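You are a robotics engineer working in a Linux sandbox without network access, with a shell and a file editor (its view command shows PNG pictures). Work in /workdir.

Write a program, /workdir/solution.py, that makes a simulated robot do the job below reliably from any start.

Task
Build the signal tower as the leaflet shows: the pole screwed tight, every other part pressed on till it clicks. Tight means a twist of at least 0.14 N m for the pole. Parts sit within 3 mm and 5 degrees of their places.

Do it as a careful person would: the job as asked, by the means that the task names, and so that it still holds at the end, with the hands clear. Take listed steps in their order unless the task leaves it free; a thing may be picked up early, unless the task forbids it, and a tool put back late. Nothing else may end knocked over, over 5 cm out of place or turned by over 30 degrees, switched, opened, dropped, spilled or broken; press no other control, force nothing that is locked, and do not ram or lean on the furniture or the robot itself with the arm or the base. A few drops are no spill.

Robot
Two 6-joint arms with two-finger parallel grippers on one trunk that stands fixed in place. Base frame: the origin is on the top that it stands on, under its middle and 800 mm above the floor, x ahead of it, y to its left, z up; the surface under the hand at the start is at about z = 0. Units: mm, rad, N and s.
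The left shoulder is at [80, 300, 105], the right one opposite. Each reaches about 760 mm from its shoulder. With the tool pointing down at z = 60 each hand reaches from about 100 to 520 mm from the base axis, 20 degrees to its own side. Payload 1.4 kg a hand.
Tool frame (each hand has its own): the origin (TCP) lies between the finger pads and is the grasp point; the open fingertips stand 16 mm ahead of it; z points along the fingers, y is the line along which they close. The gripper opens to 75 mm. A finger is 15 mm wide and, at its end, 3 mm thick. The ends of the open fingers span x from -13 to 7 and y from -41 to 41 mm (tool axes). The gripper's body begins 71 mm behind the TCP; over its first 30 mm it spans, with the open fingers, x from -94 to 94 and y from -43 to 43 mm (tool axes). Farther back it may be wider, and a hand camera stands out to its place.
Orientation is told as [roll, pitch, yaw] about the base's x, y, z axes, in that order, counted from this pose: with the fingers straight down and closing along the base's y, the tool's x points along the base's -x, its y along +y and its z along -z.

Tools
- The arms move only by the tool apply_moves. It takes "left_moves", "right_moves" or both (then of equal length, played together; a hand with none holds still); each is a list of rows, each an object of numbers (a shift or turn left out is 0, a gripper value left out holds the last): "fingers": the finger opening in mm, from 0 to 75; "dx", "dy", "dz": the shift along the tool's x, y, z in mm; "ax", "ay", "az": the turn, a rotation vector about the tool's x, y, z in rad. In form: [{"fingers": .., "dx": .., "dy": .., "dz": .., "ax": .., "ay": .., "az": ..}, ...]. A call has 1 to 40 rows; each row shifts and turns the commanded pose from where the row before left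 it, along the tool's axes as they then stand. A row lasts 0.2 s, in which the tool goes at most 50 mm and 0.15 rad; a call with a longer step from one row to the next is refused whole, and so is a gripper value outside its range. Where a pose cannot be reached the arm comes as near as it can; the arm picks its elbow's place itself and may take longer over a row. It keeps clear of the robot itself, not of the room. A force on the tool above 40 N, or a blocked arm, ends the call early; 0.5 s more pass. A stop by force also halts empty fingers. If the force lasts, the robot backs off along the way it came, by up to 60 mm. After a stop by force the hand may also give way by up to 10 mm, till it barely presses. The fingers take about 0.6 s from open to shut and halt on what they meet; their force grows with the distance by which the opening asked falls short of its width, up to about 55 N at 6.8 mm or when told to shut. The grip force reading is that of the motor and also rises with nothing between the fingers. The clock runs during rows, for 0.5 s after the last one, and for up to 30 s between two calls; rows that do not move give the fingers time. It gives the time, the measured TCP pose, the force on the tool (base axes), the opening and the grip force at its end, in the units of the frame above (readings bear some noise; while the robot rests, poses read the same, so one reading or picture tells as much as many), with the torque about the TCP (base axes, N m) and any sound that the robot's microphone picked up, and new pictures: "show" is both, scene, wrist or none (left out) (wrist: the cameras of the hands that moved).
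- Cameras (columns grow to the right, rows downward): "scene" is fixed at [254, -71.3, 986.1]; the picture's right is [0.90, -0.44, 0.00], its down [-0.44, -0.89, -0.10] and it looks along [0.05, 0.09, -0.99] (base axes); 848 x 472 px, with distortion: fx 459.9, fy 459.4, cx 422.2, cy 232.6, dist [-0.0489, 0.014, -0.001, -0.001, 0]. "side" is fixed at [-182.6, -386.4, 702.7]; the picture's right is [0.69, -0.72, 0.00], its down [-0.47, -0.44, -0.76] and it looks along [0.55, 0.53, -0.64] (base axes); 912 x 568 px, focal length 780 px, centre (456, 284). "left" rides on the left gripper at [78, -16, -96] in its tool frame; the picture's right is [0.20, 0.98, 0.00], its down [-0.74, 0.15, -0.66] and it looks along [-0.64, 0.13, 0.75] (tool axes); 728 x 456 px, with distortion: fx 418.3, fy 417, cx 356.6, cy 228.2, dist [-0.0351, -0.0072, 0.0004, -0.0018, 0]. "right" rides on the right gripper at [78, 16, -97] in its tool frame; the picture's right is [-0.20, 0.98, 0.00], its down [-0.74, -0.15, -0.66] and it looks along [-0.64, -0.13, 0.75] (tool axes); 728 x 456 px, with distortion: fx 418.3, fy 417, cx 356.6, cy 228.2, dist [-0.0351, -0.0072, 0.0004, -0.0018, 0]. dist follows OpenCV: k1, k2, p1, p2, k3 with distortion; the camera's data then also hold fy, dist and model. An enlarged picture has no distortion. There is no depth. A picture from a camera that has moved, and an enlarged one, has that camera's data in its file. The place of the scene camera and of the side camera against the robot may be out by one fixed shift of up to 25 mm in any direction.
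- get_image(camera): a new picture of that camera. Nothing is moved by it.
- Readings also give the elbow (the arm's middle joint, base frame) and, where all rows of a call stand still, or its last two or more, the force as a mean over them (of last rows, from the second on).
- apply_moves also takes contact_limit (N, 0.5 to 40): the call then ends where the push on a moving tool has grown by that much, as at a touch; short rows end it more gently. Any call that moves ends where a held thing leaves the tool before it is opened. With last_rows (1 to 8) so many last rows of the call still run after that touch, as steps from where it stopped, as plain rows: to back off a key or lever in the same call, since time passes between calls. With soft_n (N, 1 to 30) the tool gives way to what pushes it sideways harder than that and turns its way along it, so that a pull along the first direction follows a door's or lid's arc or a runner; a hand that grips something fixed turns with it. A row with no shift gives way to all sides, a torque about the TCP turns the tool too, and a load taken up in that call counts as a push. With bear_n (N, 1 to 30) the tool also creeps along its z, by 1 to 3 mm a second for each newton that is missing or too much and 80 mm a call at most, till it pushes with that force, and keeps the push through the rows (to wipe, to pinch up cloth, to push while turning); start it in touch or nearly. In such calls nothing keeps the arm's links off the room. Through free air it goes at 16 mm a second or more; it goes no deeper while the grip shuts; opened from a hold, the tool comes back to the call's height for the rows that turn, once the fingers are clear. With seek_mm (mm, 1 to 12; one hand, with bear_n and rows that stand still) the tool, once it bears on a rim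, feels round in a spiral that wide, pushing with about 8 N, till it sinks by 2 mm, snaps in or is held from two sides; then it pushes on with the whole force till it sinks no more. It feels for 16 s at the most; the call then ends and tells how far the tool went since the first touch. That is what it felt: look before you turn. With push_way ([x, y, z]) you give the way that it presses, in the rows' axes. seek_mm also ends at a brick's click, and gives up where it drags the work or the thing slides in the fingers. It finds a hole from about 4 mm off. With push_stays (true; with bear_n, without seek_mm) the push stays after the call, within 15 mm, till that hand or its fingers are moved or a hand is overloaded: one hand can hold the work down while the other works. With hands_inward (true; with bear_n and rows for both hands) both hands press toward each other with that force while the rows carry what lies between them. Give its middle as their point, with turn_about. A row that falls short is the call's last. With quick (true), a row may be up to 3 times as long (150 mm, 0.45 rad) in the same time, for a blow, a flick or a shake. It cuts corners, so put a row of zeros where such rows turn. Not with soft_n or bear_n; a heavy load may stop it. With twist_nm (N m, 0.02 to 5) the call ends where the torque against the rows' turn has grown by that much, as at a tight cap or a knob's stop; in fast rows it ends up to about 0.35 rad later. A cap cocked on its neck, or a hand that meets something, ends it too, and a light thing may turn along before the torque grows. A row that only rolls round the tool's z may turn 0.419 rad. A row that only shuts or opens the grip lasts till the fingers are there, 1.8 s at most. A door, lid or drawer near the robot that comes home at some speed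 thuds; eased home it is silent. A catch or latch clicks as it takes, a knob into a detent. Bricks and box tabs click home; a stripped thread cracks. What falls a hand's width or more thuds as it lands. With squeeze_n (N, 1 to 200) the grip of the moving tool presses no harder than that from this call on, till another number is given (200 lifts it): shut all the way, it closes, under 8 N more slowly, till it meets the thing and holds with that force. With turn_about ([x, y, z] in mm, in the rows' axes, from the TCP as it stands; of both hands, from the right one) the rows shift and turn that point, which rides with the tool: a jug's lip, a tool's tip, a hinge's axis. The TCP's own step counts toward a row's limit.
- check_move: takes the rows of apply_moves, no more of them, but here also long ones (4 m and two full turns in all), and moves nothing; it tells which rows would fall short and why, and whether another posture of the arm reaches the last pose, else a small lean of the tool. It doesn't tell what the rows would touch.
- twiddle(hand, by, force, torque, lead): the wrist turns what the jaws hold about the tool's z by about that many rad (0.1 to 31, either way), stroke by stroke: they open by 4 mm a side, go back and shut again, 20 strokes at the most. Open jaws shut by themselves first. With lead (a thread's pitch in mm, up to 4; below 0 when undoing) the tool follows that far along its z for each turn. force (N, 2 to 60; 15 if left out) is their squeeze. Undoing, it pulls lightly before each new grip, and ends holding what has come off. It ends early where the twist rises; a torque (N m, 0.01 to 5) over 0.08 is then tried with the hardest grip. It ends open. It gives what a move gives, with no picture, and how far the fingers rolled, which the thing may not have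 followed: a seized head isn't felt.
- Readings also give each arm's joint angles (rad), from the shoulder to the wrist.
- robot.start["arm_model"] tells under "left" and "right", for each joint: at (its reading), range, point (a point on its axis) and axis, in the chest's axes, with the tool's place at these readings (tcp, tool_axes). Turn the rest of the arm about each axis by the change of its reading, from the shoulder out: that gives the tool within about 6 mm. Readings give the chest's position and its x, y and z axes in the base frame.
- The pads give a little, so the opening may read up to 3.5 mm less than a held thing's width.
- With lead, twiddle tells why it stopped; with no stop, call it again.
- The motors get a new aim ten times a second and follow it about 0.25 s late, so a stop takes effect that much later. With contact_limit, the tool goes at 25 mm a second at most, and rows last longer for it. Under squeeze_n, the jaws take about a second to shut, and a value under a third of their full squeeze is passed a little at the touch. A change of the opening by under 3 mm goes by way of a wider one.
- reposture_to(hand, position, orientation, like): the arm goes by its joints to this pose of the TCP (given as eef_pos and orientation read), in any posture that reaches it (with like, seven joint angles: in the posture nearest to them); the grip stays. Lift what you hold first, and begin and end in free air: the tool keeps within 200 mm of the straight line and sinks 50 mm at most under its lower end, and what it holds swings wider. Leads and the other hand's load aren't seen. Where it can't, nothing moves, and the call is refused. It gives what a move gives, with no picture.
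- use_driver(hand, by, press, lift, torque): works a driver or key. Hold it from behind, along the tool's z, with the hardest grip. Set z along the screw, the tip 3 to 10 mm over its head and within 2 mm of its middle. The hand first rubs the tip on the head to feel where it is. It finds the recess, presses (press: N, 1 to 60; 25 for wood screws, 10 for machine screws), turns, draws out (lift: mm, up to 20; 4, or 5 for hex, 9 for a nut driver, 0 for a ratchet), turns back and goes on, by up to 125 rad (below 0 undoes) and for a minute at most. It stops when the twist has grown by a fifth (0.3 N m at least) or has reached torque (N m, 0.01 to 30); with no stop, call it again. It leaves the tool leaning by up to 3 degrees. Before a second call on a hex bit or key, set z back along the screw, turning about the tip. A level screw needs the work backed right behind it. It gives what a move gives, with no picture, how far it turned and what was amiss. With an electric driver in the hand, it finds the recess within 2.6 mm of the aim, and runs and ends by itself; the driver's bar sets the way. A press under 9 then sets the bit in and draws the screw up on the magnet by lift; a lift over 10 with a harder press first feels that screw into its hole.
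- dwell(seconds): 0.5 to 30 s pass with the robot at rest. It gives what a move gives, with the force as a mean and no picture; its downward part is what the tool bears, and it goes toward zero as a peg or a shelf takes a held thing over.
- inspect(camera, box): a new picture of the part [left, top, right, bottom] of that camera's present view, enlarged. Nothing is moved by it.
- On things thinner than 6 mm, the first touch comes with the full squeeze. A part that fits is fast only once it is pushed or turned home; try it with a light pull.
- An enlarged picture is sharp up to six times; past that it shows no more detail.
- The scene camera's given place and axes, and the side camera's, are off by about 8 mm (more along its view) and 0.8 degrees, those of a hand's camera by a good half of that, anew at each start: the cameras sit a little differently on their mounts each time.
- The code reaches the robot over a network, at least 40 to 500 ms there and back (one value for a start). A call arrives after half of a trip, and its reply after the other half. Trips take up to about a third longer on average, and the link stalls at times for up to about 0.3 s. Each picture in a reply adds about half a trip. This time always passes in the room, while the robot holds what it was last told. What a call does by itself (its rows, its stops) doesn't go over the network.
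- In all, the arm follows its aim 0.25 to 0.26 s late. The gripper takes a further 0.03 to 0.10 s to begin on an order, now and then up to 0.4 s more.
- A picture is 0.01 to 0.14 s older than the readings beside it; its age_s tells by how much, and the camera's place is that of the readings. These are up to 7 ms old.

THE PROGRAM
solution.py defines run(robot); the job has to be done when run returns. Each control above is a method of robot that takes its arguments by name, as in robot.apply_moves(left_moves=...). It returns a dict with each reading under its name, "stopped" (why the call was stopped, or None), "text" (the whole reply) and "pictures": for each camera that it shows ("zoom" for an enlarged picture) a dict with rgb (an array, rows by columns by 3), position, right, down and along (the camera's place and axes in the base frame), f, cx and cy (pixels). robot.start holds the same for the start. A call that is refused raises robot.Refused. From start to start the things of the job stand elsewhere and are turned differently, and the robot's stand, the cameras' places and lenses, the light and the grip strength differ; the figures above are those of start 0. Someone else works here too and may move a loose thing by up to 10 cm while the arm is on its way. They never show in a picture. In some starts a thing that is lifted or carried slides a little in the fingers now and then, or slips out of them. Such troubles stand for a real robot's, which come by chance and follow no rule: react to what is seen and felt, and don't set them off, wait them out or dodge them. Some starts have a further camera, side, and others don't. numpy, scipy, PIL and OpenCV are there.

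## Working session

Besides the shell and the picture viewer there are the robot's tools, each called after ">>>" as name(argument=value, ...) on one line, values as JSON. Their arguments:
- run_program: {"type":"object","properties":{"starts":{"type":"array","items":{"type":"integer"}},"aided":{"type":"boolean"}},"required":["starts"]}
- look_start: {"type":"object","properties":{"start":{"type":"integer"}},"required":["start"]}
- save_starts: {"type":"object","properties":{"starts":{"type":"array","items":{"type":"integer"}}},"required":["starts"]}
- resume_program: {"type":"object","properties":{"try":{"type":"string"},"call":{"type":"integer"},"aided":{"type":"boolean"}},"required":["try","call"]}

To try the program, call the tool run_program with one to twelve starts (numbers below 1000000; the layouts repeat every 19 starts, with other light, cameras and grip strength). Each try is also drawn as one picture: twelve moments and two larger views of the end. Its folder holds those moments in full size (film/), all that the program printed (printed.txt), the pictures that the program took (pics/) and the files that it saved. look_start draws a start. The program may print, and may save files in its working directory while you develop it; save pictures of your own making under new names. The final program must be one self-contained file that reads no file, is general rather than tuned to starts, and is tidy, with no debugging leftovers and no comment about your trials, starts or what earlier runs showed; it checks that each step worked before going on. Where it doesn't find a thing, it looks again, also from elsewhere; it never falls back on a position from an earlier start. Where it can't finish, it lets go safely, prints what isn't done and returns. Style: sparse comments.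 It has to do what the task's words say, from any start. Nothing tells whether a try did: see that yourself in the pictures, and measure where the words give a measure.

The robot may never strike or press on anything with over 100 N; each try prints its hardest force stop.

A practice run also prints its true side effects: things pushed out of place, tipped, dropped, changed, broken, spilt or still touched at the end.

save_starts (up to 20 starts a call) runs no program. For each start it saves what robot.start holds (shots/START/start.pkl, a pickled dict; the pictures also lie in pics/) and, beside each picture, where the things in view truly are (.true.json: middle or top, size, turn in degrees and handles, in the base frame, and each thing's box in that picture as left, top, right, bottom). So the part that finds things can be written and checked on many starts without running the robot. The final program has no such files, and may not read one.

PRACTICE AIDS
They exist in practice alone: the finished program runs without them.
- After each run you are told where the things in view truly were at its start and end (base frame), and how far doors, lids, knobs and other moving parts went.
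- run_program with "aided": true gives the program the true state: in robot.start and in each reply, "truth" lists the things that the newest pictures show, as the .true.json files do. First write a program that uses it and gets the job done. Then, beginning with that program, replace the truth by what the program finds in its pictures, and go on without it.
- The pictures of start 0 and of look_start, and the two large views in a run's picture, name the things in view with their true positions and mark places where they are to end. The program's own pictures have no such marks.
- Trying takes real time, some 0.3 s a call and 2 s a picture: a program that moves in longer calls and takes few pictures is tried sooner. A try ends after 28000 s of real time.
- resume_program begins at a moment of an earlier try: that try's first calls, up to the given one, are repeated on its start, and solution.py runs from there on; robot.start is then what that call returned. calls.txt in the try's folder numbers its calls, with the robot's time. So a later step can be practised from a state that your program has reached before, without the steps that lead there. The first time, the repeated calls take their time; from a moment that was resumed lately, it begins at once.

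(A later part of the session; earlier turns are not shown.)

```bash
cd /workdir && cat src/g_build.py
```

```text
# ---------------------------------------------------------------- the job

POLE_UNSCREWED, AROUND_POLE, TIGHT_TWIST = 5.3, 40., .2
PRESSES = (5, 9, 13, 18)
# By how much a held part's place on the tower lies nearer to the hand's camera, and higher, than it looks.
SIGHT_BIAS = {POLE: (1.5, 0), TERMINAL: (2., 1.3), LAMP: (.1, 0), LENS: (1.6, 0), COVER: (-1.3, -1.5)}
HOPS = np.vstack([np.zeros(3), 2.7 * heading(np.radians([0, 180, 60, 240, 120, 300])), 5 * heading(np.arange(10) * 1.9), np.zeros(3)])


class Builder:
    def __init__(self, robot):
        self.robot = robot
        self.arms = [Arm(robot, "left"), Arm(robot, "right")]
        self.world = World(self.arms)
        self.on_tower, self.upset, self.turned, self.mountings = False, False, 0., 0
        self.setbacks, self.tried_grasps, self.tried_sights = 0, [], []

    def go(self, arm, q, fingers=None):
        """To a posture through free air, with the other arm out of the way."""
        self.make_way(arm)
        arm.play(route(self.world, arm, q), fingers)
        arm.synchronise()

    def make_way(self, for_arm=None):
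        """Parks the other arm, or both; the higher one goes first."""
        for arm in sorted(self.arms, key=lambda arm: -arm.pose()[0][2]):
            if arm is not for_arm and not arm.is_parked():
                arm.play(route(self.world, arm, arm.parked + arm.offsets))
                arm.synchronise()

    def survey(self):
        self.make_way()
        self.world.update(top_view(self.robot), [part for part in STACK if part not in self.world.built])
        if BASE not in self.world.leads:
            raise Setback("the foot is not in sight")

    # ------------------------------------------------------------ calibration

    def calibrate(self):
        """Both hands look at the foot from many sides; that shows how their true poses differ from the read ones."""
        world = self.world
        self.survey()
        before = world.leads[BASE][1].p
        sightings, tips = zip(*map(self.tour, self.arms))
        foot, miss = calibrate(self.arms, sum(sightings, []), tips)
        self.survey()
        if miss > 7 or length(world.leads[BASE][1].p - before) > 4:
            for arm in self.arms:
                arm.adjust(0 * ARM_SPREAD)
            raise Setback("the foot was moved")
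        world.foot = foot
        world.register(before, foot)

    def tour(self, arm, count=7):
        """Gives an arm's sightings of the foot, and where its camera sees the fingertips."""
        foot = Pose(self.world.foot, UP)
        postures, sights = viewpoints(self.world, arm, foot.at(10), (250, 310, 380))
        postures = postures[sights[:, 2] < -.5]
        if len(postures) < 2 * count:
            raise Setback("the foot can't be looked at")
        spread = postures * [3, 2, 2, 1.5, 1.3, .7]
        chosen = [self.setbacks * 7 % len(spread) if self.setbacks else length(spread - spread.mean(0)).argmin()]
        while len(chosen) < count + 4:
            chosen.append(length(spread[:, None] - spread[chosen]).min(1).argmax())
        sightings, views = [], []
        while chosen and len(sightings) < count:
            self.go(arm, postures[chosen.pop(abs(postures[chosen[:count - len(sightings)]] - arm.q).max(1).argmin())], 75)
            views.append(arm.look())
            score, pose = refind(views[-1], BASE, foot, 85, (-20, -10, 0, 10, 20), reach=4)
            if score > .4:
                view = arm.look(pose.at(10), 72)
                screws = find_screws(view, fit(view, FOOT, pose))
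                sightings += [(arm, arm.read, *screws)] if screws else []
        if len(sightings) < count - 2:
            raise Setback("the foot is not where it was")
        return sightings, find_tips(views, *arm.mount, 75.)

    # ------------------------------------------------------------ finding and taking a part

    def look_around_tower(self, arm, at=None, half=None, without=None):
        """A picture in which the parts of the tower, all but one, are known to hide what is behind them."""
        view = arm.look(at, half)
        view.blockers += [solid(part.shape, self.world.seat(part)) for part in self.world.built[1:] if part is not without]
        return view

    def inspect(self, part, guess):
        """Looks at a part closely, from up to three sides. Gives its pose, or None if it isn't there."""
        shape, views, poses = part.shape, [], []
        for _ in range(3):
            middle, options = guess.at(shape.height / 2), []
            for arm in self.arms:
                q, sight = viewpoints(self.world, arm, middle, (190, 230, 290), part)
                cost = (2 * abs(sight[:, 2] + .78) + 4 * ramp(abs(sight @ guess.axis), .3 if abs(guess.axis[2]) < .5 else .78, 1)
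                        + length(arm.pose(q)[0] - middle) / 100 + .3 * length(q[:, 4:]) + .5 * length(q - arm.q)
                        + sum(5 * ramp(sight @ other, .75, 1) for other in self.tried_sights[-4:]))
                options += [(c, arm, posture) for c, posture in zip(cost, q)]
            if not options:
                return None
            _, arm, q = min(options, key=lambda option: option[0])
            self.go(arm, q, 75)
            view = self.look_around_tower(arm, middle, shape.radius + 40, part)
            views.append(view)
            self.tried_sights.append(unit(middle - view.t))
            poses += search_close(view, part, guess)
            ranked = sorted(((score + .03 * pose.axis[2], pose) for score, pose in (compare(views, part, p) for p in poses)), key=lambda r: -r[0])
            best, guess = ranked[0]
            rival = max([score for score, pose in ranked if degrees_between(pose.axis, guess.axis) > 12], default=0)
            if best < .35:
                return None
            if best > .78 - .08 * len(views) and best - rival > .07 and abs(self.tried_sights[-1] @ guess.axis) < .9:
                break
        return guess if best > .45 else None

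    def sweep(self, part):
        """Looks over the table with the hands' cameras, first where the tower hides it from above."""
        world, half = self.world, part.shape.height / 2
        spots = [world.foot + [20, 90, 0], world.foot + [20, -90, 0], *np.transpose(grid((400., 220.), (500, 280, 60, -160, -380), [0]))]
        for spot in spots:
            options = [(sight[2] + .1 * length(q - arm.q), arm, q) for arm in self.arms
                       for q, sight in zip(*viewpoints(world, arm, spot, (300, 380)))]
            if options:
                _, arm, q = min(options, key=lambda option: option[0])
                self.go(arm, q, 75)
                for score, guess in search_all(self.look_around_tower(arm), part, thorough=True)[:1]:
                    pose = score > .35 and world.gap(guess.at(half), part) > -10 and self.inspect(part, guess)
                    if pose:
                        return pose

    def locate(self, part):
        world, half = self.world, part.shape.height / 2
        if self.on_tower:
            self.on_tower = False
            pose = self.inspect(part, Pose(world.seat(part).at(4), UP))
            if pose:
                return pose
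        _, lead = world.leads.get(part, (0, None))
        pose = lead and self.inspect(part, Pose(world.real(lead.p), lead.axis))
        if pose:
            world.register(lead.at(half), pose.at(half))
            world.earlier = world.latest
            return pose
        world.leads.pop(part, None)
        world.misses.append((part, lead.at(half) if lead else np.zeros(3)))
        pose = sum(missed is part for missed, _ in world.misses) % 3 == 0 and self.sweep(part)
        if not pose:
            raise Setback("it is not in sight")
        return pose

    def can_grasp(self, arm, q, opening):
        """Asks the robot about a grasp, with some play toward the arm's base, and about the lift after it."""
        p, R = arm.pose(q)
        before, *others = arm.joints(p + np.array([-BACK_OFF * R[:, 2], 0 * p, 5 * unit(arm.chain.base - p), 30 * UP]), R)
        self.make_way(arm)
        arm.grip = opening
        return arm.allows(route(self.world, arm, before) + [q for q in others if arm.room(q) > 0])

    def approach(self, arm, part, pose, q):
        """Stops short of a grasp and gives the part's pose as seen from there."""
        shape, (p, R) = part.shape, arm.pose(q)
        self.go(arm, arm.joints(p - BACK_OFF * R[:, 2], R))
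        view = arm.look(pose.at(shape.height / 2), shape.height / 2 + shape.radius + 8)
        score, found = refind(view, part, pose, 10, prior=pose, spread=(4, 4, 2), tilt_spread=2.)
        if score < .68:
            other_score, other = refind(view, part, pose, 16, (-8, 0, 8), tip=True, prior=pose, spread=(8, 8, 8), tilt_spread=10.)
            if other_score > score + .03:
                score, found = other_score, other
        if score < .45 or likeness(view, part, found) < .3:
            raise Setback("it is no longer there")
        return found

    def pick(self, arm, part, found, hold, R):
        p = found.p - R @ hold.p
        arm.glide(p - 25 * R[:, 2], R, 3., step=12.)
        if arm.glide(p, R, 2.) > 6 or (p - arm.pose()[0]) @ R[:, 2] > 3.5:
            raise Setback("the fingers met something")
        arm.fingers(0, squeeze_n=200)
        arm.fingers(0)
        if not arm.grips(span(part, hold)):
            raise Setback("the grasp missed")
        arm.held = part, found.within(*arm.pose())
        self.world.leads.pop(part, None)
        self.back_off(arm)
        self.check_hold(arm)

    def check_hold(self, arm):
        """Measures how the part sits in the fingers now."""
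        (part, hold), (p, R), opening = arm.held, arm.pose(), arm.opening
        shape, half = part.shape, part.shape.height / 2
        if not arm.grips(span(part, hold)):
            raise Setback("it slipped out")
        if endwise(hold):
            return
        view = arm.look(p + R @ hold.at(half), half + shape.radius + 12)
        view.t, view.R, view.blockers = (view.t - p) @ R, R.T @ view.R, [lambda X: in_fingers(X, opening, 1.)]
        arm.held = part, find_hold(view, part, hold)

    def let_go(self, arm):
        arm.fingers(wide(*arm.held))
        arm.held = None
        self.back_off(arm)

    def back_off(self, arm):
        """Up with a load, else back along the fingers; failing that, any other way between them."""
        p, R = arm.pose()
        ways = R @ np.array([[0, 0, -1], [0, 0, -.5], [-.5, 0, -.6], [.5, 0, -.6]]).T
        for shift in [40 * UP] * bool(arm.held) + [*BACK_OFF * ways.T, 40 * UP]:
            way = arm.led(p + shift, R, 12.)
            if arm.room(way).min() > -.02 and arm.allows(way):
                return arm.glide(p + shift, R, step=12.)

    def put_down(self, arm, poses):
        part, hold = arm.held
        cost, q, pose = min(((*best_grasps(self.world, arm, part, pose, hold), pose) for pose in poses), key=lambda o: o[0][0])
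        if cost[0] > HOPELESS:
            raise Setback("there is no place to put it down")
        p, R = arm.pose(q[0])
        self.go(arm, arm.joints(p + 30 * UP, R))
        arm.glide(p - UP, R, step=4.)
        self.let_go(arm)
        return pose

    def fetch(self, part):
        """Takes a part so that it can go on the tower, if need be by putting it down the right way round first."""
        self.survey()
        pose, self.mountings = self.locate(part), 0
        for _ in range(10):
            arm, hold, q, staging = plan_grasp(self.world, self.arms, part, pose, self.tried_grasps)
            self.tried_grasps.append(q)
            if not self.can_grasp(arm, q, wide(part, hold)):
                self.tried_grasps.append(q)
                continue
            planned, pose = pose, self.approach(arm, part, pose, q)
            if degrees_between(planned.axis, pose.axis) > 6:
                self.tried_grasps.pop()
                continue
            R = turn_between(planned.axis, pose.axis) @ arm.pose(q)[1]
            if not arm.allows(arm.led(pose.p - R @ hold.p, R, 12.)):
                continue
            self.pick(arm, part, pose, hold, R)
            self.tried_grasps.pop()
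            if staging is None:
                return arm
            self.tried_sights = []
            pose = self.inspect(part, self.put_down(arm, [staging]))
            if pose is None:
                raise Setback("it rolled away")
        raise Setback("it can't be turned the right way round")

    # ------------------------------------------------------------ putting a part on

    def sight_tower(self, arm, p, R):
        """From near a tool pose: measures where the tower stands, by its topmost wide part. Gives how far off that was."""
        world = self.world
        anchor = [part for part in world.built if part.shape.radius > 20][-1]
        seat, above = world.seat(anchor), world.tower()[world.built.index(anchor) + 1:]

        def blockers(q):
            held = [(arm.held[0].shape, arm.held[1].out_of(*arm.pose(q)))] if arm.held else []
            return [solid(*thing, 2.) for thing in above + held]

        def share_seen(q):
            eye = arm.eye(q)
            eye.blockers += blockers(q)
            return eye.share_seen(anchor.shape, seat)

        along, across, up, tip = grid((0, -30, 30, -60, 60, -90, 90), (0, -40, 40), (0, 20), (0, -.25, .25, -.5, .5))
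        shifts = np.c_[along, across, up] @ [unit(np.cross(R[:, 1], UP)), R[:, 1], UP]
        postures, costs = arm.joints(p + shifts, R @ about(1, tip)), length(shifts) / 250 + abs(tip)
        fine = arm.room(postures) > .02
        fine[fine] = np.min(clearance(world, arm, postures[fine], arm.opening if arm.held else arm.grip), (0, 2)) > 3
        best = -np.inf, postures[0]
        for n in np.flatnonzero(fine)[costs[fine].argsort()]:
            if .7 - costs[n] > best[0]:
                best = max(best, (min(share_seen(postures[n]), .7) - costs[n], postures[n]), key=lambda option: option[0])
        self.go(arm, best[1])
        if arm.held:
            self.check_hold(arm)
        view = arm.look(seat.at(anchor.shape.height / 2), anchor.shape.radius + 25)
        view.blockers += blockers(arm.q)
        score, pose = refind(view, anchor, seat, 20, prior=seat, spread=(15, 15, 1.5), tilt_spread=.5)
        if score < .45:
            raise Setback("the tower is not where it was")
        off = pose.at(anchor.shape.height / 2) - seat.at(anchor.shape.height / 2)
        world.foot = world.foot + off * [1, 1, 0]
        return off

    def mount(self, arm):
        """Sets the held part on the tower and presses until it clicks; the pole is only set on its stud."""
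        world, (part, hold) = self.world, arm.held
        cost, q = mounting_costs(world, arm, part, hold, 5.)
        if cost[0] > HOPELESS / 2:
            self.mountings = 0
            raise Setback("it sits badly in the fingers")
        self.on_tower, self.mountings = True, self.mountings + 1
        (p, R), rise = arm.pose(q[0]), rise_over_tower(world, part)
        off = self.sight_tower(arm, p + (rise + 20) * UP, R)
        hold, rest, (nearer, higher) = arm.held[1], POLE_UNSCREWED * (part.shape is POLE), SIGHT_BIAS[part.shape]
        R = turn_between(R @ hold.axis, UP) @ R
        p = world.seat(part).at(rest + off[2] / 2 + higher) - R @ hold.p + nearer * heading(bearing(R @ arm.mount[0]))
        arm.latched = False
        arm.glide(p + (rise - rest + 12) * UP, R, 3., step=12.)
        try:
            self.feel_home(arm, part, p, R, rise_over_tower(world, part, LAMP) - rest)
        except Setback:
            if not arm.latched:
                raise
        world.built.append(part)
        arm.play([arm.q])
        self.let_go(arm)
        if not (self.stands(part, rest, arm) and (arm.latched or part.shape is POLE)):
            world.built.pop()
            raise Setback("it came off again")
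        self.on_tower, self.turned = False, 0.

    def feel_home(self, arm, part, p, R, entry):
        """Lowers the part to the tool pose p, R. Where it lands on a rim, which is entry mm higher, it hops to a spot nearby."""
        for hop in HOPS @ about(2, bearing(np.cross(R[:, 1], UP))).T:
            arm.glide(p + hop + (entry + 4) * UP, R)
            arm.glide(p + hop, R, step=4.)
            for force in PRESSES:
                if arm.latched:
                    return
                here = arm.pose()[0]
                arm.play([arm.loaded(arm.joints(np.r_[here[:2], p[2]], R), self.world.seat(part).p, -force * UP)], step=12.)
                height = arm.pose()[0][2] - p[2]
                if arm.latched or (part.shape is POLE and abs(height) < entry / 2):
                    return
                if not -6 < height < entry + 7:
                    raise Setback("it stops at a wrong height")
                if force == PRESSES[0]:
                    hardest = np.interp(height - entry / 2, [0, 2], [PRESSES[-1], 0]) * (part.shape is not POLE)
                if force >= hardest:
                    break
        raise Setback("it doesn't go in")

    def stands(self, part, rest, arm=None):
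        """Whether a part is seen on the tower; an arm that has just let it go looks first."""
        half, seat = part.shape.height / 2, Pose(self.world.seat(part).at(rest), UP)
        view = arm and arm.look(seat.at(half), half + part.shape.radius + 5)
        if view and refind(view, part, seat, 4, prior=seat, spread=(3, 3, 3), tilt_spread=1.5)[0] > .5:
            return True
        pose = self.inspect(part, seat)
        return pose is not None and length(pose.at(half) - seat.at(half)) < 12 and pose.tilt < 10

    def stroke(self, arm, way, at):
        """Goes round the pole from way[at] to the first posture, grips, and turns. Gives where it ended, and the twists."""
        arm.play(way[at::-1])
        arm.synchronise()
        arm.glide(*arm.pose(way[0]), 2.)
        arm.fingers(0, squeeze_n=34 if self.turned < 4 * 360 else 50)
        arm.fingers(0)
        if not arm.grips(2 * POLE.radius):
            raise Setback("the fingers missed the pole")
        pressing, twists = [arm.loaded(q, self.world.seat(STACK[0]).p, -4 * UP) for q in way], []
        for at in range(2, len(way), 2):
            arm.play(pressing[at - 1:at + 1])
            twists.append(arm.reply[arm.name + "_moment"][2])
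            if tight(twists):
                break
        arm.play([arm.q])
        arm.fingers(AROUND_POLE)
        return at, twists

    def screw(self):
        """Turns the pole stroke by stroke. The squeeze is such that the fingers slip before the thread could strip."""
        world, pole = self.world, STACK[0]
        if self.setbacks and pole in world.built:
            self.survey()
            if not self.stands(pole, POLE_UNSCREWED / 2):
                world.built.remove(pole)
        self.add(pole)
        arm, p, R = plan_strokes(world, self.arms, Pose(world.seat(pole).at(POLE_UNSCREWED / 2), UP))
        at = middle = len(p) // 2
        arm.grip = AROUND_POLE
        p = p + self.sight_tower(arm, p[at] - BACK_OFF * R[at, :, 2], R[at]) * [1, 1, 0]
        arm.glide(p[at] - BACK_OFF * R[at, :, 2], R[at], step=12.)
        arm.glide(p[at], R[at], 2.)
        way, twists, limit = arm.joints(p, R), [], self.turned + 5 * 360
        while not tight(twists) and self.turned < limit:
            at, twists = self.stroke(arm, way, at)
            self.turned += at * STROKE_STEP
        crossed = self.turned < 1.5 * 360
        while crossed and self.turned > -90:
            back, _ = self.stroke(arm, way[::-1], len(way) - 1 - at)
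            at, self.turned = len(way) - 1 - back, self.turned - back * STROKE_STEP
        arm.play(way[np.linspace(at, middle, abs(at - middle) + 1).round().astype(int)])
        self.back_off(arm)
        if crossed or not tight(twists):
            raise Setback("the thread has not caught")

    # ------------------------------------------------------------ the whole job

    def recover(self):
        """After a setback: opens hands that hold nothing, and brings the arms into free air."""
        for arm in self.arms:
            if arm.held:
                arm.fingers(0)
                if arm.held[0] in self.world.built or not arm.grips(span(*arm.held)):
                    arm.held = None
            if not arm.is_parked():
                if not arm.held:
                    arm.fingers(min(75, max(arm.grip, arm.opening + 15)))
                self.back_off(arm)

    def empty_hands(self):
        for arm in self.arms:
            if arm.held:
                self.put_down(arm, stagings(self.world, arm.held[0]))
                self.on_tower = False

    def add(self, part):
        """A part that is still in hand gets a second try; after that it is put down and taken anew."""
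        if part not in self.world.built:
            if self.mountings != 1:
                self.empty_hands()
            self.mount(next((arm for arm in self.arms if arm.held), None) or self.fetch(part))

    def stand_clear(self):
        self.empty_hands()
        self.make_way()

    def persist(self, name, step, tries):
        self.tried_grasps, self.tried_sights = [], []
        for self.setbacks in range(tries):
            try:
                if self.upset:
                    self.upset = False
                    self.recover()
                step()
                return True
            except Exception as setback:
                print(f"{name}: {setback}")
                self.upset = True
        return False

    def build(self):
        steps = [("finding the foot", self.calibrate, 4)]
        steps += [(f"putting on the {part.name}", lambda part=part: self.add(part), 10) for part in STACK]
        steps.insert(2, ("screwing the pole tight", self.screw, 6))
        while steps and self.persist(*steps[0]):
            steps.pop(0)
        self.persist("standing clear", self.stand_clear, 3)
        print("Not done: " + ", ".join(name for name, _, _ in steps) if steps else "The tower is built.")


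def tight(twists):
    """The twist readings bear the joints' friction, so it takes several high ones in a row."""
    high = [twist > TIGHT_TWIST for twist in twists[-3:]]
    return high == [True] * 3 or (high[-2:] == [True] * 2 and twists[-1] > 1.35 * TIGHT_TWIST)


def run(robot):
    Builder(robot).build()
```

```bash
cd /workdir && cat src/a_geometry.py src/b_shapes.py src/c_vision.py | head -c 29500
```

```text
"""Builds the signal tower: screws the pole onto the foot, then presses the other parts on in the leaflet's order."""
import re
from copy import copy
from dataclasses import dataclass
from functools import lru_cache

import cv2
import numpy as np
from scipy import ndimage
from scipy.optimize import least_squares
from scipy.spatial.transform import Rotation

UP = np.array([0., 0, 1])
DOWN = np.diag([-1., 1, -1])


def unit(v):
    return v / np.maximum(np.sqrt((v * v).sum(-1, keepdims=True)), 1e-9)


def length(v):
    return np.linalg.norm(v, axis=-1)


def rot(v):
    return Rotation.from_rotvec(np.reshape(v, (-1, 3))).as_matrix().reshape(np.shape(v) + (3,))


def rotvec(R):
    return Rotation.from_matrix(R).as_rotvec()


def about(axis, angle):
    return rot(np.multiply.outer(angle, np.eye(3)[axis]))


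def heading(angle):
    return np.stack([np.cos(angle), np.sin(angle), 0 * angle], -1)


def bearing(v):
    return np.arctan2(v[..., 1], v[..., 0])


def grid(*values):
    """All combinations of the values, as one flat array for each."""
    return [g.ravel() for g in np.meshgrid(*values, indexing="ij")]


def frame_of(axis):
    x, y, z = axis
    sign = 1. if z >= 0 else -1.
    a = -1 / (sign + z)
    return np.array([[1 + sign * x * x * a, x * y * a, x], [sign * x * y * a, sign + y * y * a, y], [-sign * x, -y, z]])


def degrees_between(a, b):
    return np.degrees(np.arccos(np.clip(a @ b, -1, 1)))


def turn_between(a, b):
    return rot(unit(np.cross(a, b)) * np.radians(degrees_between(a, b)))


class Setback(Exception):
    """A step did not work; it may on another try."""


# ---------------------------------------------------------------- kinematics

class Chain:
    """One arm. Joint angles: swing, shoulder, elbow, wrist pitch, wrist side, roll."""
    LOW = np.array([-2.3, -1.3, .42, -1.536, -1.4, -2.059])
    HIGH = np.array([2.3, 2., 2.95, 1.536, 1.4, 2.059])
    OFFSET, UPPER, FORE, BEND, WRIST = 20., 264., np.hypot(245, 60), np.arctan2(60, 245), 74.
    TOOL = np.array([44., 0, 166.3])

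    def __init__(self, base):
        self.base = base

    def links(self, q):
        """Shoulder, elbow, wrist, the crossing of the last two axes, TCP; and the tool's axes."""
        out = heading(q[..., 0])
        def along(angle):
            return out * np.sin(angle)[..., None] + UP * np.cos(angle)[..., None]
        pitch = q[..., 1] + q[..., 2] + q[..., 3]
        shoulder = self.base + self.OFFSET * out
        elbow = shoulder + self.UPPER * along(q[..., 1])
        wrist = elbow + self.FORE * along(q[..., 1] + q[..., 2] - self.BEND)
        cross = wrist + self.WRIST * along(pitch)
        R = about(2, q[..., 0]) @ about(1, pitch - np.pi) @ about(0, q[..., 4]) @ about(2, q[..., 5]) @ DOWN
        return shoulder, elbow, wrist, cross, cross + R @ self.TOOL, R

    def pose(self, q):
        return self.links(q)[4:]

    def joints(self, p, R):
        """Joint angles of tool poses, NaN where they are out of reach."""
        w = p - R @ self.TOOL - self.base
        swing = bearing(w)
        M = about(2, -swing) @ R @ DOWN
        pitch = np.arctan2(M[..., 0, 2], M[..., 2, 2]) + np.pi
        r = np.hypot(w[..., 0], w[..., 1]) - self.OFFSET - self.WRIST * np.sin(pitch)
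        z = w[..., 2] - self.WRIST * np.cos(pitch)
        c = (r ** 2 + z ** 2 - self.UPPER ** 2 - self.FORE ** 2) / (2 * self.UPPER * self.FORE)
        knee = np.arccos(np.where(abs(c) < 1, c, np.nan))
        lift = np.arctan2(r, z) - np.arctan2(self.FORE * np.sin(knee), self.UPPER + self.FORE * np.cos(knee))
        return np.stack([swing, lift, knee + self.BEND, pitch - lift - knee - self.BEND,
                         -np.arcsin(np.clip(M[..., 1, 2], -1, 1)), np.arctan2(M[..., 1, 0], M[..., 1, 1])], -1)

    def jacobian(self, q, point):
        """Motion of a point that rides with the tool (rows 0 to 2) and its turn (rows 3 to 5) for each joint."""
        shoulder, elbow, wrist, cross, _, R = self.links(q)
        side = heading(q[0] + np.pi / 2)
        axes = np.array([UP, side, side, side, np.cross(side, unit(wrist - cross)), -R[:, 2]])
        return np.c_[np.cross(axes, point - np.array([self.base, shoulder, elbow, wrist, cross, cross])), axes].T


# ---------------------------------------------------------------- shapes

class Shape:
    """A round part: its outline (radius, height) from bottom to top, and the circles that show on it.

    A circle is (radius, height, and the slopes in degrees of the two faces that must look at the camera).
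    Edges lower than shaded are lost in the part's shadow; lower than bare it lacks the part's colour.
    """

    def __init__(self, outline, circles, bulk=None, shaded=-1, bare=-1):
        self.outline = np.array(outline, float)
        self.circles = np.array(circles, float)
        self.radius, self.height = self.outline.max(0)
        self.shaded, self.bare = shaded, bare
        self.bulk = bulk or [(self.radius, self.height)]
        d = unit(np.diff(self.outline, axis=0))
        self.normals = np.c_[d[:, 1], -d[:, 0]]

    def inside(self, X, margin):
        z = X[..., 2]
        r = np.interp(z, self.outline[1:-1, 1], self.outline[1:-1, 0])
        return (z > -margin) & (z < self.height + margin) & (np.hypot(X[..., 0], X[..., 1]) < r + margin)

    @lru_cache(maxsize=None)
    def samples(self, step):
        """Points on the rings, with the normals of the faces that meet there; and points on the walls."""
        corners = [(*p, a, b, False) for p, a, b in zip(self.outline[1:-1], self.normals[:-1], self.normals[1:])
                   if a[0] * b[1] > a[1] * b[0]]
        drawn = [(r, z, *heading(np.radians(slopes))[:, :2], True) for r, z, *slopes in self.circles]
        rings = []
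        for r, z, a, b, always in corners + drawn:
            out = heading(np.linspace(0, 2 * np.pi, max(12, int(2 * np.pi * r / step)), endpoint=False))
            rings.append((r * out + z * UP, np.cross(UP, out), a[0] * out + a[1] * UP, b[0] * out + b[1] * UP,
                          np.full(len(out), always)))
        walls = [(*(p + (i + .5) / count * (q - p)), *n) for p, q, n in zip(self.outline, self.outline[1:], self.normals)
                 if n[0] > .3 for count in [int(np.linalg.norm(q - p) / step + .3)] for i in range(count)]
        return [np.concatenate(column) for column in zip(*rings)], np.reshape(walls, (-1, 4))

    def edges(self, eye, step):
        """Points and tangents of the edges seen from eye, all in the shape's own frame."""
        (X, T, A, B, always), walls = self.samples(1.25 ** round(np.log(step) / np.log(1.25)))
        sight = unit(eye - X)
        a, b = (sight * A).sum(1), (sight * B).sum(1)
        shown = np.where(always, np.minimum(a, b) > .05, a * b < 0)
        r, z, nr, nz = np.tile(walls.T, 2)[..., None]
        c = (r - nz * (eye[2] - z) / nr)[:, 0] / max(np.hypot(eye[0], eye[1]), 1e-6)
        out = heading(bearing(eye) + np.arccos(np.clip(c, -1, 1)) * np.repeat([-1, 1], len(walls)))
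        X, T = np.vstack([X[shown], (r * out + z * UP)[abs(c) < 1]]), np.vstack([T[shown], (nr * UP - nz * out)[abs(c) < 1]])
        depths = 1.5 * ((2 * self.radius + self.height) / 1.5) ** (np.arange(13)[:, None] / 13)
        seen = ~self.inside(X[:, None] + unit(eye - X)[:, None] * depths, -.25).any(1) & (X[:, 2] > self.shaded)
        return X[seen], T[seen]


FOOT = Shape([(0, 0), (60, 0), (60, 14), (59.4, 15.4), (58, 16), (5.5, 22), (5.5, 33), (4.8, 34), (0, 34)],
             [(4.8, 34, 40, 90), (5.3, 22, 0, 80), (59.6, 15, 0, 80)], bulk=[(60, 17), (30, 20), (6, 34)], shaded=1)
SCREWS = 43.7 * heading(np.arange(4) * np.pi / 2) + 20.9 * UP
POLE = Shape([(0, 0), (11.6, 0), (12.35, .9), (12.35, 49.7), (11.9, 50), (8.9, 50), (8.9, 60.4), (7.4, 62), (0, 62)],
             [(12.3, 14.3, 0, 0), (12.15, 49.9, 0, 90), (7.4, 62, 45, 90), (12, .4, -90, 0), (6.5, 0, -90, -90)])
SOCKET = [(8.4, 0, 90, 90), (6.25, 0, 90, 90), (20.8, -1.6, 0, 45)]
RECESS = [(24.1, .5, -90, 0), (21.3, 0, -90, -90)]
TERMINAL = Shape([(0, 0), (23.9, 0), (24.75, .9), (24.7, 31.2), (23.9, 32), (20.85, 32), (20.85, 36.4), (19.2, 38), (0, 38)],
                 [*np.add(SOCKET, [0, 38, 0, 0]), (24.7, 31.2, 0, 45), (24.75, 13.5, 0, 0), (24.7, 24.3, 0, 0), RECESS[0],
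                  (9.3, 0, -90, -90)])
LENS = Shape([(0, 0), (23.7, 0), (24.5, .9), (24.5, 41.6), (24.1, 42), (20.8, 42), (20.8, 46.4), (19.2, 48), (0, 48)],
             [*np.add(SOCKET, [0, 48, 0, 0]), (24.25, 41.9, 0, 90), (20.85, 42, 0, 90), *RECESS])
LAMP = Shape([(0, 0), (3.2, 0), (4.6, 1.5), (4.6, 9), (8.45, 9), (8.45, 30), (7.4, 31), (0, 31)],
             [(8.25, 30.5, 0, 90), (8.45, 9, -90, 0)], bare=8.9)
COVER = Shape([(0, 0), (23.85, 0), (24.85, 1), (24.85, 15), (24.6, 16), (23.85, 16.7), (22.85, 17), (0, 17)],
              [(24.85, 8.45, 0, 0), *RECESS])


@dataclass(frozen=True)
class Part:
    """A piece of the tower, and the height of its underside there."""
    name: str
    shape: Shape
    colour: str
    seat: float


BASE = Part("foot", FOOT, "black", 0)
STACK = [Part("pole", POLE, "metal", 23), Part("terminal unit", TERMINAL, "black", 73),
         Part("green lamp", LAMP, "green", 102.5), Part("green lens", LENS, "green", 106),
         Part("yellow lamp", LAMP, "yellow", 144.5), Part("yellow lens", LENS, "yellow", 148),
         Part("red lamp", LAMP, "red", 186.5), Part("red lens", LENS, "red", 190), Part("top cover", COVER, "black", 232)]


@dataclass
class Pose:
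    """Where a round part is: the middle of its underside, and its axis."""
    p: np.ndarray
    axis: np.ndarray

    def at(self, height):
        return self.p + height * self.axis

    def out_of(self, p, R):
        return Pose(p + R @ self.p, R @ self.axis)

    def within(self, p, R):
        return Pose((self.p - p) @ R, self.axis @ R)

    @property
    def tilt(self):
        return degrees_between(self.axis, UP)


def solid(shape, pose, margin=1.):
    return lambda X: shape.inside((X - pose.p) @ frame_of(pose.axis), margin)


# Along the tool's z: the x of a finger's slanted edge, and the finger's thickness. Its straight edge is at x = 7.
FINGER_Z = np.array([-71., -55, -42, -35, -20, 0, 16])
FINGER_X = np.array([-96., -94, -66, -55, -39, -17, -6])
FINGER_THICK = np.array([30., 30, 28, 24, 16, 9, 3])
FINGER_EDGE = 7.
PAD_EDGE = np.array([(5.3, 0, 15), (-5.7, 0, 15), (-17.8, 0, 1.5), (-28, 0, -11)])
TIP = np.array([0., 0, 15])


def in_fingers(X, opening, margin):
    x, y, z = X[..., 0], abs(X[..., 1]) - opening / 2, X[..., 2]
    return ((z < FINGER_Z[-1] + margin) & (x < FINGER_EDGE + margin) & (x > np.interp(z, FINGER_Z, FINGER_X) - margin)
            & (y > -margin) & (y < np.interp(z, FINGER_Z, FINGER_THICK) + margin))


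# ---------------------------------------------------------------- vision

HUES = {"red": (358, 12), "yellow": (43, 8), "green": (135, 22), "blue": (217, 12)}
ROUND = heading(np.arange(0, 6.28, .2))


def ramp(x, zero, one):
    return np.clip((x - zero) / (one - zero), 0, 1)


def sample(image, u):
    """The image's values at a list or a table of picture points."""
    values = cv2.remap(image, np.float32(u).reshape(len(u), -1, 2), None, cv2.INTER_LINEAR)
    return values.reshape(u.shape[:-1] + image.shape[2:])


def doubled(n):
    """Directions with twice their angle, so that opposite ones count alike."""
    return np.float32(np.c_[n[:, 0] ** 2 - n[:, 1] ** 2, 2 * n[:, 0] * n[:, 1]])


def camera_pose(picture):
    u, _, v = np.linalg.svd(np.array([picture["right"], picture["down"], picture["along"]]).T)
    return np.array(picture["position"], float), u @ v


class Eye:
    """A camera without distortion, and the solids known to block its sight."""

    def __init__(self, picture, t, R, blockers=()):
        self.t, self.R, self.blockers = t, R, list(blockers)
        self.f = np.array([picture["f"], picture.get("fy", picture["f"])])
        self.c = np.array([picture["cx"], picture["cy"]])
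        self.size = np.array(picture["rgb"].shape[1::-1])

    def project(self, X):
        c = (X - self.t) @ self.R
        return self.f * c[..., :2] / np.maximum(c[..., 2:], 1) + self.c

    def on_level(self, u, z):
        d = np.concatenate([(u - self.c) / self.f, np.ones(u.shape[:-1] + (1,))], -1) @ self.R.T
        return self.t + d * (z - self.t[2]) / np.minimum(d[..., 2:], -.05)

    def scale(self, X):
        return self.f[0] / max((X - self.t) @ self.R[:, 2], 1)

    def holds(self, u, margin=4):
        return ((u > margin) & (u < self.size - margin)).all(-1)

    def sees(self, X):
        seen = self.holds(self.project(X))
        if not self.blockers:
            return seen
        rays = X[:, None] + unit(self.t - X)[:, None] * np.r_[0:60:2., 60:300:4.][:, None]
        ahead = (rays - self.t) @ self.R[:, 2] > 20
        for blocker in self.blockers:
            seen &= ~(blocker(rays) & ahead).any(1)
        return seen

    def outline(self, shape, pose, step):
        F = frame_of(pose.axis)
        X, T = shape.edges((self.t - pose.p) @ F, step)
        return X @ F.T + pose.p, T @ F.T

    def share_seen(self, shape, pose):
        return self.sees(self.outline(shape, pose, 4.)[0]).mean()

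    def trace(self, X, T):
        """Picture points and picture normals of edge points with tangents."""
        u = self.project(X)
        d = unit(self.project(X + .1 * T) - u)
        return u, np.c_[-d[:, 1], d[:, 0]]

    def pull(self, X, n):
        """How far the picture of each point X moves along n for a shift of X."""
        c = (X - self.t) @ self.R
        return np.c_[n * self.f, -(n * self.f * c[:, :2]).sum(1) / c[:, 2]] / c[:, 2:] @ self.R.T


class View(Eye):
    """A picture; grain tells the direction of the edge at each pixel."""

    def __init__(self, picture, t, R, blockers=()):
        super().__init__(picture, t, R, blockers)
        self.rgb, self.tints = picture["rgb"], {}
        if np.any(picture.get("dist", 0)):
            K = np.array([[self.f[0], 0, self.c[0]], [0, self.f[1], self.c[1]], [0, 0, 1]])
            self.rgb = cv2.undistort(self.rgb, K, np.array(picture["dist"], float))
        self.tone = cv2.GaussianBlur(np.sqrt(self.rgb.astype(np.float32) + 10), (0, 0), .8)
        gx, gy = cv2.Sobel(self.tone, -1, 1, 0) / 8, cv2.Sobel(self.tone, -1, 0, 1) / 8
        self.contrast = (gx * gx + gy * gy).sum(2, keepdims=True)
        self.grain = np.dstack([(gx * gx - gy * gy).sum(2), 2 * (gx * gy).sum(2)]) / (self.contrast + .01)

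    def tint(self, colour):
        """How surely each pixel has a colour, from 0 to 1."""
        if colour not in self.tints:
            hue, saturation, value = cv2.split(cv2.cvtColor(self.rgb.astype(np.float32), cv2.COLOR_RGB2HSV))
            chroma = saturation * value / (value + 40)
            if colour in HUES:
                middle, width = HUES[colour]
                tint = ramp(chroma, .14, .3) * ramp(abs((hue - middle + 180) % 360 - 180), width + 8, width)
            elif colour == "brass":
                tint = ramp(self.tone[..., 0] - self.tone[..., 2], .8, 1.8)
            elif colour == "rough":
                tint = self.contrast[..., 0] / (self.contrast[..., 0] + .1)
            elif colour == "black":
                tint = ramp(chroma, .3, .18) * ramp(value, 150, 110)
            else:
                tint = np.maximum(ramp(chroma, .3, .18), self.tint("blue"))
            self.tints[colour] = tint
        return self.tints[colour]

    def snap(self, u, n, reach):
        """Offset along n from u to the likeliest edge, and that edge's strength."""
        s = np.arange(-np.ceil(reach) - 1, np.ceil(reach) + 1.01, .5)
        across = u[:, None] + n[:, None] * s[:, None]
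        t = np.c_[-n[:, 1], n[:, 0]][:, None]
        line = np.mean([cv2.remap(self.tone, (across + k * t).astype(np.float32), None, cv2.INTER_LINEAR,
                                  borderMode=cv2.BORDER_REPLICATE) for k in (-1.5, 0, 1.5)], 0)
        g = np.linalg.norm(line[:, 2:] - line[:, :-2], axis=2)
        before, g, after, s = g[:, :-2], g[:, 1:-1], g[:, 2:], s[2:-2]
        peak = (g >= after) & (g > before)
        best = np.arange(len(u)), (peak * g / (g + .4) * np.exp(-.8 * (s / reach) ** 2)).argmax(1)
        a, b, c, peak = before[best], g[best], after[best], peak[best]
        return s[best[1]] + peak * .25 * (a - c) / np.minimum(a - 2 * b + c, -1e-6), b * peak


def robust_step(J, off, strength, reach, prior, prior_off):
    x = np.zeros(J.shape[1])
    for _ in range(5):
        w = strength ** 2 / (strength ** 2 + .02) / (1 + ((off - J @ x) / (.35 * reach)) ** 2) * 60 / len(off) / reach ** 2
        x = np.linalg.solve((J.T * w) @ J + prior, J.T @ (w * off) + prior @ prior_off)
    return x


def fit(view, shape, pose, reach=2.5, prior=None, spread=(30., 30., 30.), tilt_spread=20.):
    """Pulls the shape's edges onto the picture's; the spreads tell how far it may stray from the prior pose."""
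    prior, half, k = prior or pose, shape.height / 2, view.scale(pose.at(shape.height / 2))
    weight = np.diag(np.r_[spread, np.radians(np.resize(tilt_spread, 2))] ** -2.)
    for mm in np.r_[np.geomspace(reach, .5, 7), .4, .4]:
        X, T = view.outline(shape, pose, max(.7, 4 / k))
        seen = view.sees(X)
        if seen.sum() < max(12, .25 * len(X)):
            break
        X, T, F, px = X[seen], T[seen], frame_of(pose.axis), max(mm * k, 1.5)
        u, n = view.trace(X, T)
        off, strength = view.snap(u, n, px)
        a = view.pull(X, n)
        x = robust_step(np.c_[a, np.cross(X - pose.at(half), a) @ F[:, :2]], off, strength, px, weight,
                        np.r_[prior.at(half) - pose.at(half), np.cross(pose.axis, prior.axis) @ F[:, :2]])
        axis = rot(F[:, :2] @ x[3:]) @ pose.axis
        pose = Pose(pose.at(half) + x[:3] - half * axis, axis)
    return pose


def sketch(view, part, pose, step):
    """What a part should look like: edge points with their normals, and (colour, weight, points) for its faces."""
    shape, F, k = part.shape, frame_of(pose.axis), view.scale(pose.p)
    X, T = view.outline(shape, pose, step)
    body = view.project(X[(X - pose.p) @ pose.axis > shape.bare])
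    rim = body[np.argmax(ROUND[:, :2] @ body.T, 1)]
    middle, facing = rim.mean(0), unit(view.t - pose.p) @ pose.axis
    faces = [(part.colour, .6, np.vstack([middle + share * (rim - middle) for share in (.4, .6, .8)]))]
    if part.colour in HUES:
        faces.append((part.colour, -.5, rim + 3.5 * k * unit(rim - middle)))
    if part.colour == "black" and shape is not FOOT and facing > .3:
        rings = view.project(pose.at(shape.height) + np.multiply.outer([7.6, 12, 14, 16, 18, 20], ROUND @ F.T))
        faces.append(("brass", .3 if shape is TERMINAL else -.3, rings[0]))
        faces += [("rough", -1., np.vstack(rings[1:]))] * (shape is COVER)
    if shape is POLE and abs(facing) < .6:
        height, across = grid(np.arange(3, 49, step), (-8, -4, 4, 8))
        sheen = pose.at(height[:, None]) + across[:, None] * unit(np.cross(view.t - pose.p, pose.axis))
        X, T = np.vstack([X, sheen]), np.vstack([T, 0 * sheen + pose.axis])
    if shape is COVER and .2 < facing < .96:
        out = heading(bearing((view.t - pose.p) @ F) + np.arange(-1.3, 1.3, step / shape.radius)) @ F.T
        X, T = np.vstack([X, pose.at(15.5) + shape.radius * out]), np.vstack([T, np.cross(pose.axis, out)])
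    return X, *view.trace(X, T), faces


def likeness(view, part, pose, colours=1.):
    """How well the picture shows that part in that pose, up to 1; with colours=0, by its edges alone."""
    X, u, n, faces = sketch(view, part, pose, max(.7, 3 / view.scale(pose.p)))
    seen = view.sees(X)
    if seen.sum() < max(12, .3 * len(X)):
        return 0.
    score = np.mean([(sample(view.grain, u + s * n) * doubled(n)).sum(1) for s in (-.5, .5)], 0)[seen].mean()
    return score + colours * sum(weight * sample(view.tint(colour), at).mean() - max(weight, 0) for colour, weight, at in faces)


def slide(view, part, poses, radius, level=False, peaks=1):
    """Slides the sketch of each pose over the picture by up to radius mm. Gives (match, pose), best first."""
    shape = part.shape
    middle = poses[0].at(shape.height / 2)
    if (middle - view.t) @ view.R[:, 2] < 60:
        return [(0., pose) for pose in poses]
    zoom = min(1., 1.2 / view.scale(middle))
    k = zoom * view.scale(middle)
    m, pad = int(radius * k) + 1, int(k * (np.hypot(shape.radius, shape.height / 2) * 1.5 + 20))
    corner = view.project(middle) - (m + pad) / zoom
    colours = [part.colour, "brass"] if part.colour == "black" else [part.colour]
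    patch = np.dstack([cv2.warpAffine(layer, np.c_[np.eye(2), -corner], (int(2 * (m + pad) / zoom),) * 2)
                       for layer in (view.grain, *map(view.tint, colours))])
    patch = cv2.GaussianBlur(cv2.resize(patch, (2 * (m + pad),) * 2, interpolation=cv2.INTER_AREA), (0, 0), .7 * k)
    found = []
    for pose in poses:
        _, u, n, faces = sketch(view, part, pose, 1.5)
        marks = [(u, slice(2), doubled(n))]
        marks += [(at, 2 + colours.index(colour), weight / 2) for colour, weight, at in faces if colour in colours]
        stencil = np.zeros((2 * pad, 2 * pad, patch.shape[2]), np.float32)
        for at, layer, value in marks:
            column, row = np.clip(np.round((at - corner + .5) * zoom - .5).astype(int) - m, 0, 2 * pad - 1).T
            np.add.at(stencil[..., layer], (row, column), value / len(at))
        x, y, w, h = cv2.boundingRect(np.uint8(stencil.any(2)))
        match = cv2.matchTemplate(patch[y:y + h + 2 * m, x:x + w + 2 * m], stencil[y:y + h, x:x + w], cv2.TM_CCORR)
        match -= sum(max(weight, 0) / 2 for _, weight, _ in faces)
        middle = pose.at(shape.height / 2)
        for _ in range(peaks):
            _, best, _, at = cv2.minMaxLoc(match)
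            cv2.circle(match, at, int(k * shape.radius), -9, -1)
            shift = view.R[:, :2] @ (np.array(at) - m) / zoom / view.scale(middle)
            if level:
                shift = view.on_level(view.project(middle + shift), middle[2]) - middle
            found.append((best, Pose(pose.p + shift, pose.axis)))
    return sorted(found, key=lambda f: -f[0])


def polish(view, part, starts, **prior):
    """Fits from each start, then from starts around the best pose until that stays the best. Gives (likeness, pose)."""
    random, half = np.random.default_rng(0), part.shape.height / 2
    starts, score, pose, stale = list(starts), -np.inf, None, 0
    while starts or stale < (4 if score > .7 else 9):
        if not starts:
            size, sight = 1 + stale % 3, unit(pose.at(half) - view.t)
            axis = rot(.035 * size * random.normal(size=3)) @ pose.axis
            starts = [Pose(pose.at(half) + size * (.5 * random.normal(size=3) + 2 * random.normal() * sight) - half * axis, axis)]
            stale += 1
        other = fit(view, part.shape, starts.pop(0), **prior)
        merit = likeness(view, part, other, 0)
        if merit > score + .005:
            score, pose, stale = merit, other, 0
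    return score, pose


def refind(view, part, pose, radius, depths=(0.,), tip=False, **prior):
    """Finds a part that is within radius mm of pose and turned about alike, or tipped a bit. Gives (likeness, pose)."""
    sight = unit(pose.p - view.t)
    starts = slide(view, part, [Pose(pose.p + d * sight, pose.axis) for d in depths], radius)
    return polish(view, part, [pose] + [climb(view, part, start) if tip else start for _, start in starts[:2]], **prior)


def find_hold(view, part, hold):
    """A held part's pose, from a view in the tool's frame. It can only have slid or turned along the pads."""
    half = part.shape.height / 2
    middle, axis = hold.at(half) * [1, 0, 1], unit(hold.axis * [1, 0, 1])
    hold = Pose(middle - half * axis, axis)
    score, found = refind(view, part, hold, 6, prior=hold, spread=(3, .7, 3), tilt_spread=(.5, 8.))
    sight = unit((middle - view.t) * [1, 0, 1])
    slid = [Pose(middle + depth * sight - half * turned, turned)
            for depth in range(-8, 25, 8) for turned in about(1, np.radians(np.arange(-40, 41, 10))) @ axis]
    starts = [start for _, start in slide(view, part, slid, 24)[:3]]
    if length(starts[0].at(half) - found.at(half)) > 5 or degrees_between(starts[0].axis, found.axis) > 8:
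        slid_score, slid = polish(view, part, starts, prior=hold, spread=(20, .7, 20), tilt_spread=(.5, 25.))
        score, found = max((score, found), (slid_score - .06, slid), key=lambda fitted: fitted[0])
    axis = unit(found.axis * [1, 0, 1])
    return Pose(found.at(half) - half * axis, axis) if score > .4 else hold


def resting_height(shape, axis):
    """The height of a part's middle over what it rests on."""
    return abs(axis[2]) * shape.height / 2 + length(axis[:2]) * shape.radius


def resting(shape, spot, tilts):
    """Poses with the part's middle over a spot, tipped by these angles in all directions."""
    poses = []
    for tilt in np.radians(tilts):
        count = max(1, round(np.sin(tilt) * (14 + shape.height / 4)))
        axes = np.sin(tilt) * heading(np.arange(count) * 2 * np.pi / count) + np.cos(tilt) * UP
        poses += [Pose(spot + resting_height(shape, axis) * UP - shape.height / 2 * axis, axis) for axis in axes]
    return poses


def climb(view, part, pose):
    """Tips a pose and moves it along the line of sight for as long as its sketch gets better."""
    half, turn = part.shape.height / 2, .17
    for _ in range(7):
        middle = pose.at(half)
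        axes = rot(turn * heading(np.arange(0, 6.2, 1.05)) @ frame_of(pose.axis).T) @ pose.axis
        nearer = [Pose(pose.p + k * turn * (view.t - middle), pose.axis) for k in (0, -.2, .2)]
        best = slide(view, part, nearer + [Pose(middle - half * axis, axis) for axis in axes], 4)[0][1]
        if best.axis is pose.axis and abs((best.p - pose.p) @ view.R[:, 2]) < .1:
            turn /= 2
        pose = best
        if turn < .04:
            break
    return pose


def search(view, part, spots, radius, tilts, count, close=False):
    """Looks for a part within radius of spots on the table. Gives (likeness, pose), best first."""
    shape, starts, chosen = part.shape, [], []
    for spot in spots:
        starts += slide(view, part, resting(shape, spot, tilts), radius, level=True, peaks=1 + (radius > 30))
    for _, start in sorted(starts, key=lambda s: -s[0] - .05 * s[1].axis[2]):
        near = [c for c in chosen if np.linalg.norm(c.at(shape.height / 2) - start.at(shape.height / 2)) < 15]
        if len(chosen) < count and len(near) < 4:
            chosen += [start] * all(degrees_between(c.axis, start.axis) > 20 for c in near)
    if close:
        chosen += [climb(view, part, start) for start in chosen]
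    poses = [fit(view, shape, start, spread=(10, 10, 6), tilt_spread=1. if part is BASE else 15.) for start in chosen]
    return sorted(((likeness(view, part, pose) + .04 * pose.axis[2], pose) for pose in poses), key=lambda f: -f[0])


def search_close(view, part, guess):
    """The likeliest poses of a part in a close view, however it is turned; the best one also end for end."""
    height, middle = part.shape.height, guess.at(part.shape.height / 2)
    found = search(view, part, [middle - resting_height(part.shape, guess.axis) * UP], 32, (0, 20, 45, 70, 90, 180), 5, close=True)
    found = [pose for _, pose in found[:4] if length((pose.at(height / 2) - middle) / [70, 70, 30]) < 1]
    starts = [start for pose in found[:1] for start in (pose, Pose(pose.at(height), -pose.axis))]
    return [refind(view, part, guess, 25, tip=True)[1]] + [polish(view, part, [start])[1] for start in starts] + found[1:]


def compare(views, part, pose):
    """Keeps a pose's axis and fits its place in each view. Gives the mean likeness, and the pose that suits all views."""
    half = part.shape.height / 2
    fits = [max((fit(view, part.shape, start, spread=(8, 8, 8), tilt_spread=.5) for start in (pose, slide(view, part, [pose], 10)[0][1])),
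                key=lambda other: likeness(view, part, other)) for view in views]
    sights = [unit(other.at(half) - view.t) for view, other in zip(views, fits)]
    weights = [np.eye(3) - .9 * np.outer(sight, sight) for sight in sights]
    middle = np.linalg.solve(sum(weights), sum(weight @ other.at(half) for weight, other in zip(weights, fits)))
    return np.mean([likeness(view, part, other) for view, other in zip(views, fits)]), Pose(middle - half * pose.axis, pose.axis)


def search_all(view, part, thorough=False):
    """Looks for a part on all of the table that a picture shows."""
    shape = part.shape
    if part.colour in HUES:
        _, _, stats, middles = cv2.connectedComponentsWithStats(np.uint8(view.tint(part.colour) > .5))
        spots = view.on_level(middles[1:], 6 + shape.height / 2)
        areas = stats[1:, cv2.CC_STAT_AREA] / np.array([view.scale(spot) for spot in spots]) ** 2
        spots, radius = spots[(areas > .7 * shape.radius ** 2) & (areas < 16 * shape.radius ** 2)], shape.radius + 2
    else:
        spots, radius = np.transpose(grid(*(np.arange(low + 75, high, 150) for low, high in AREA.T), [0])), 77
    spots[:, 2] = 0 if part is BASE else 6
    tilts = (0,) if part is BASE else (0, 30, 90, 180) if thorough else (0, 20) if part.colour == "black" else (0, 90)
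    return search(view, part, spots[view.holds(view.project(spots), -60)], radius, tilts, 12)


def find_tips(views, t, R, opening):
    """The point between the fingertips in the frame of a hand's camera, whi
```

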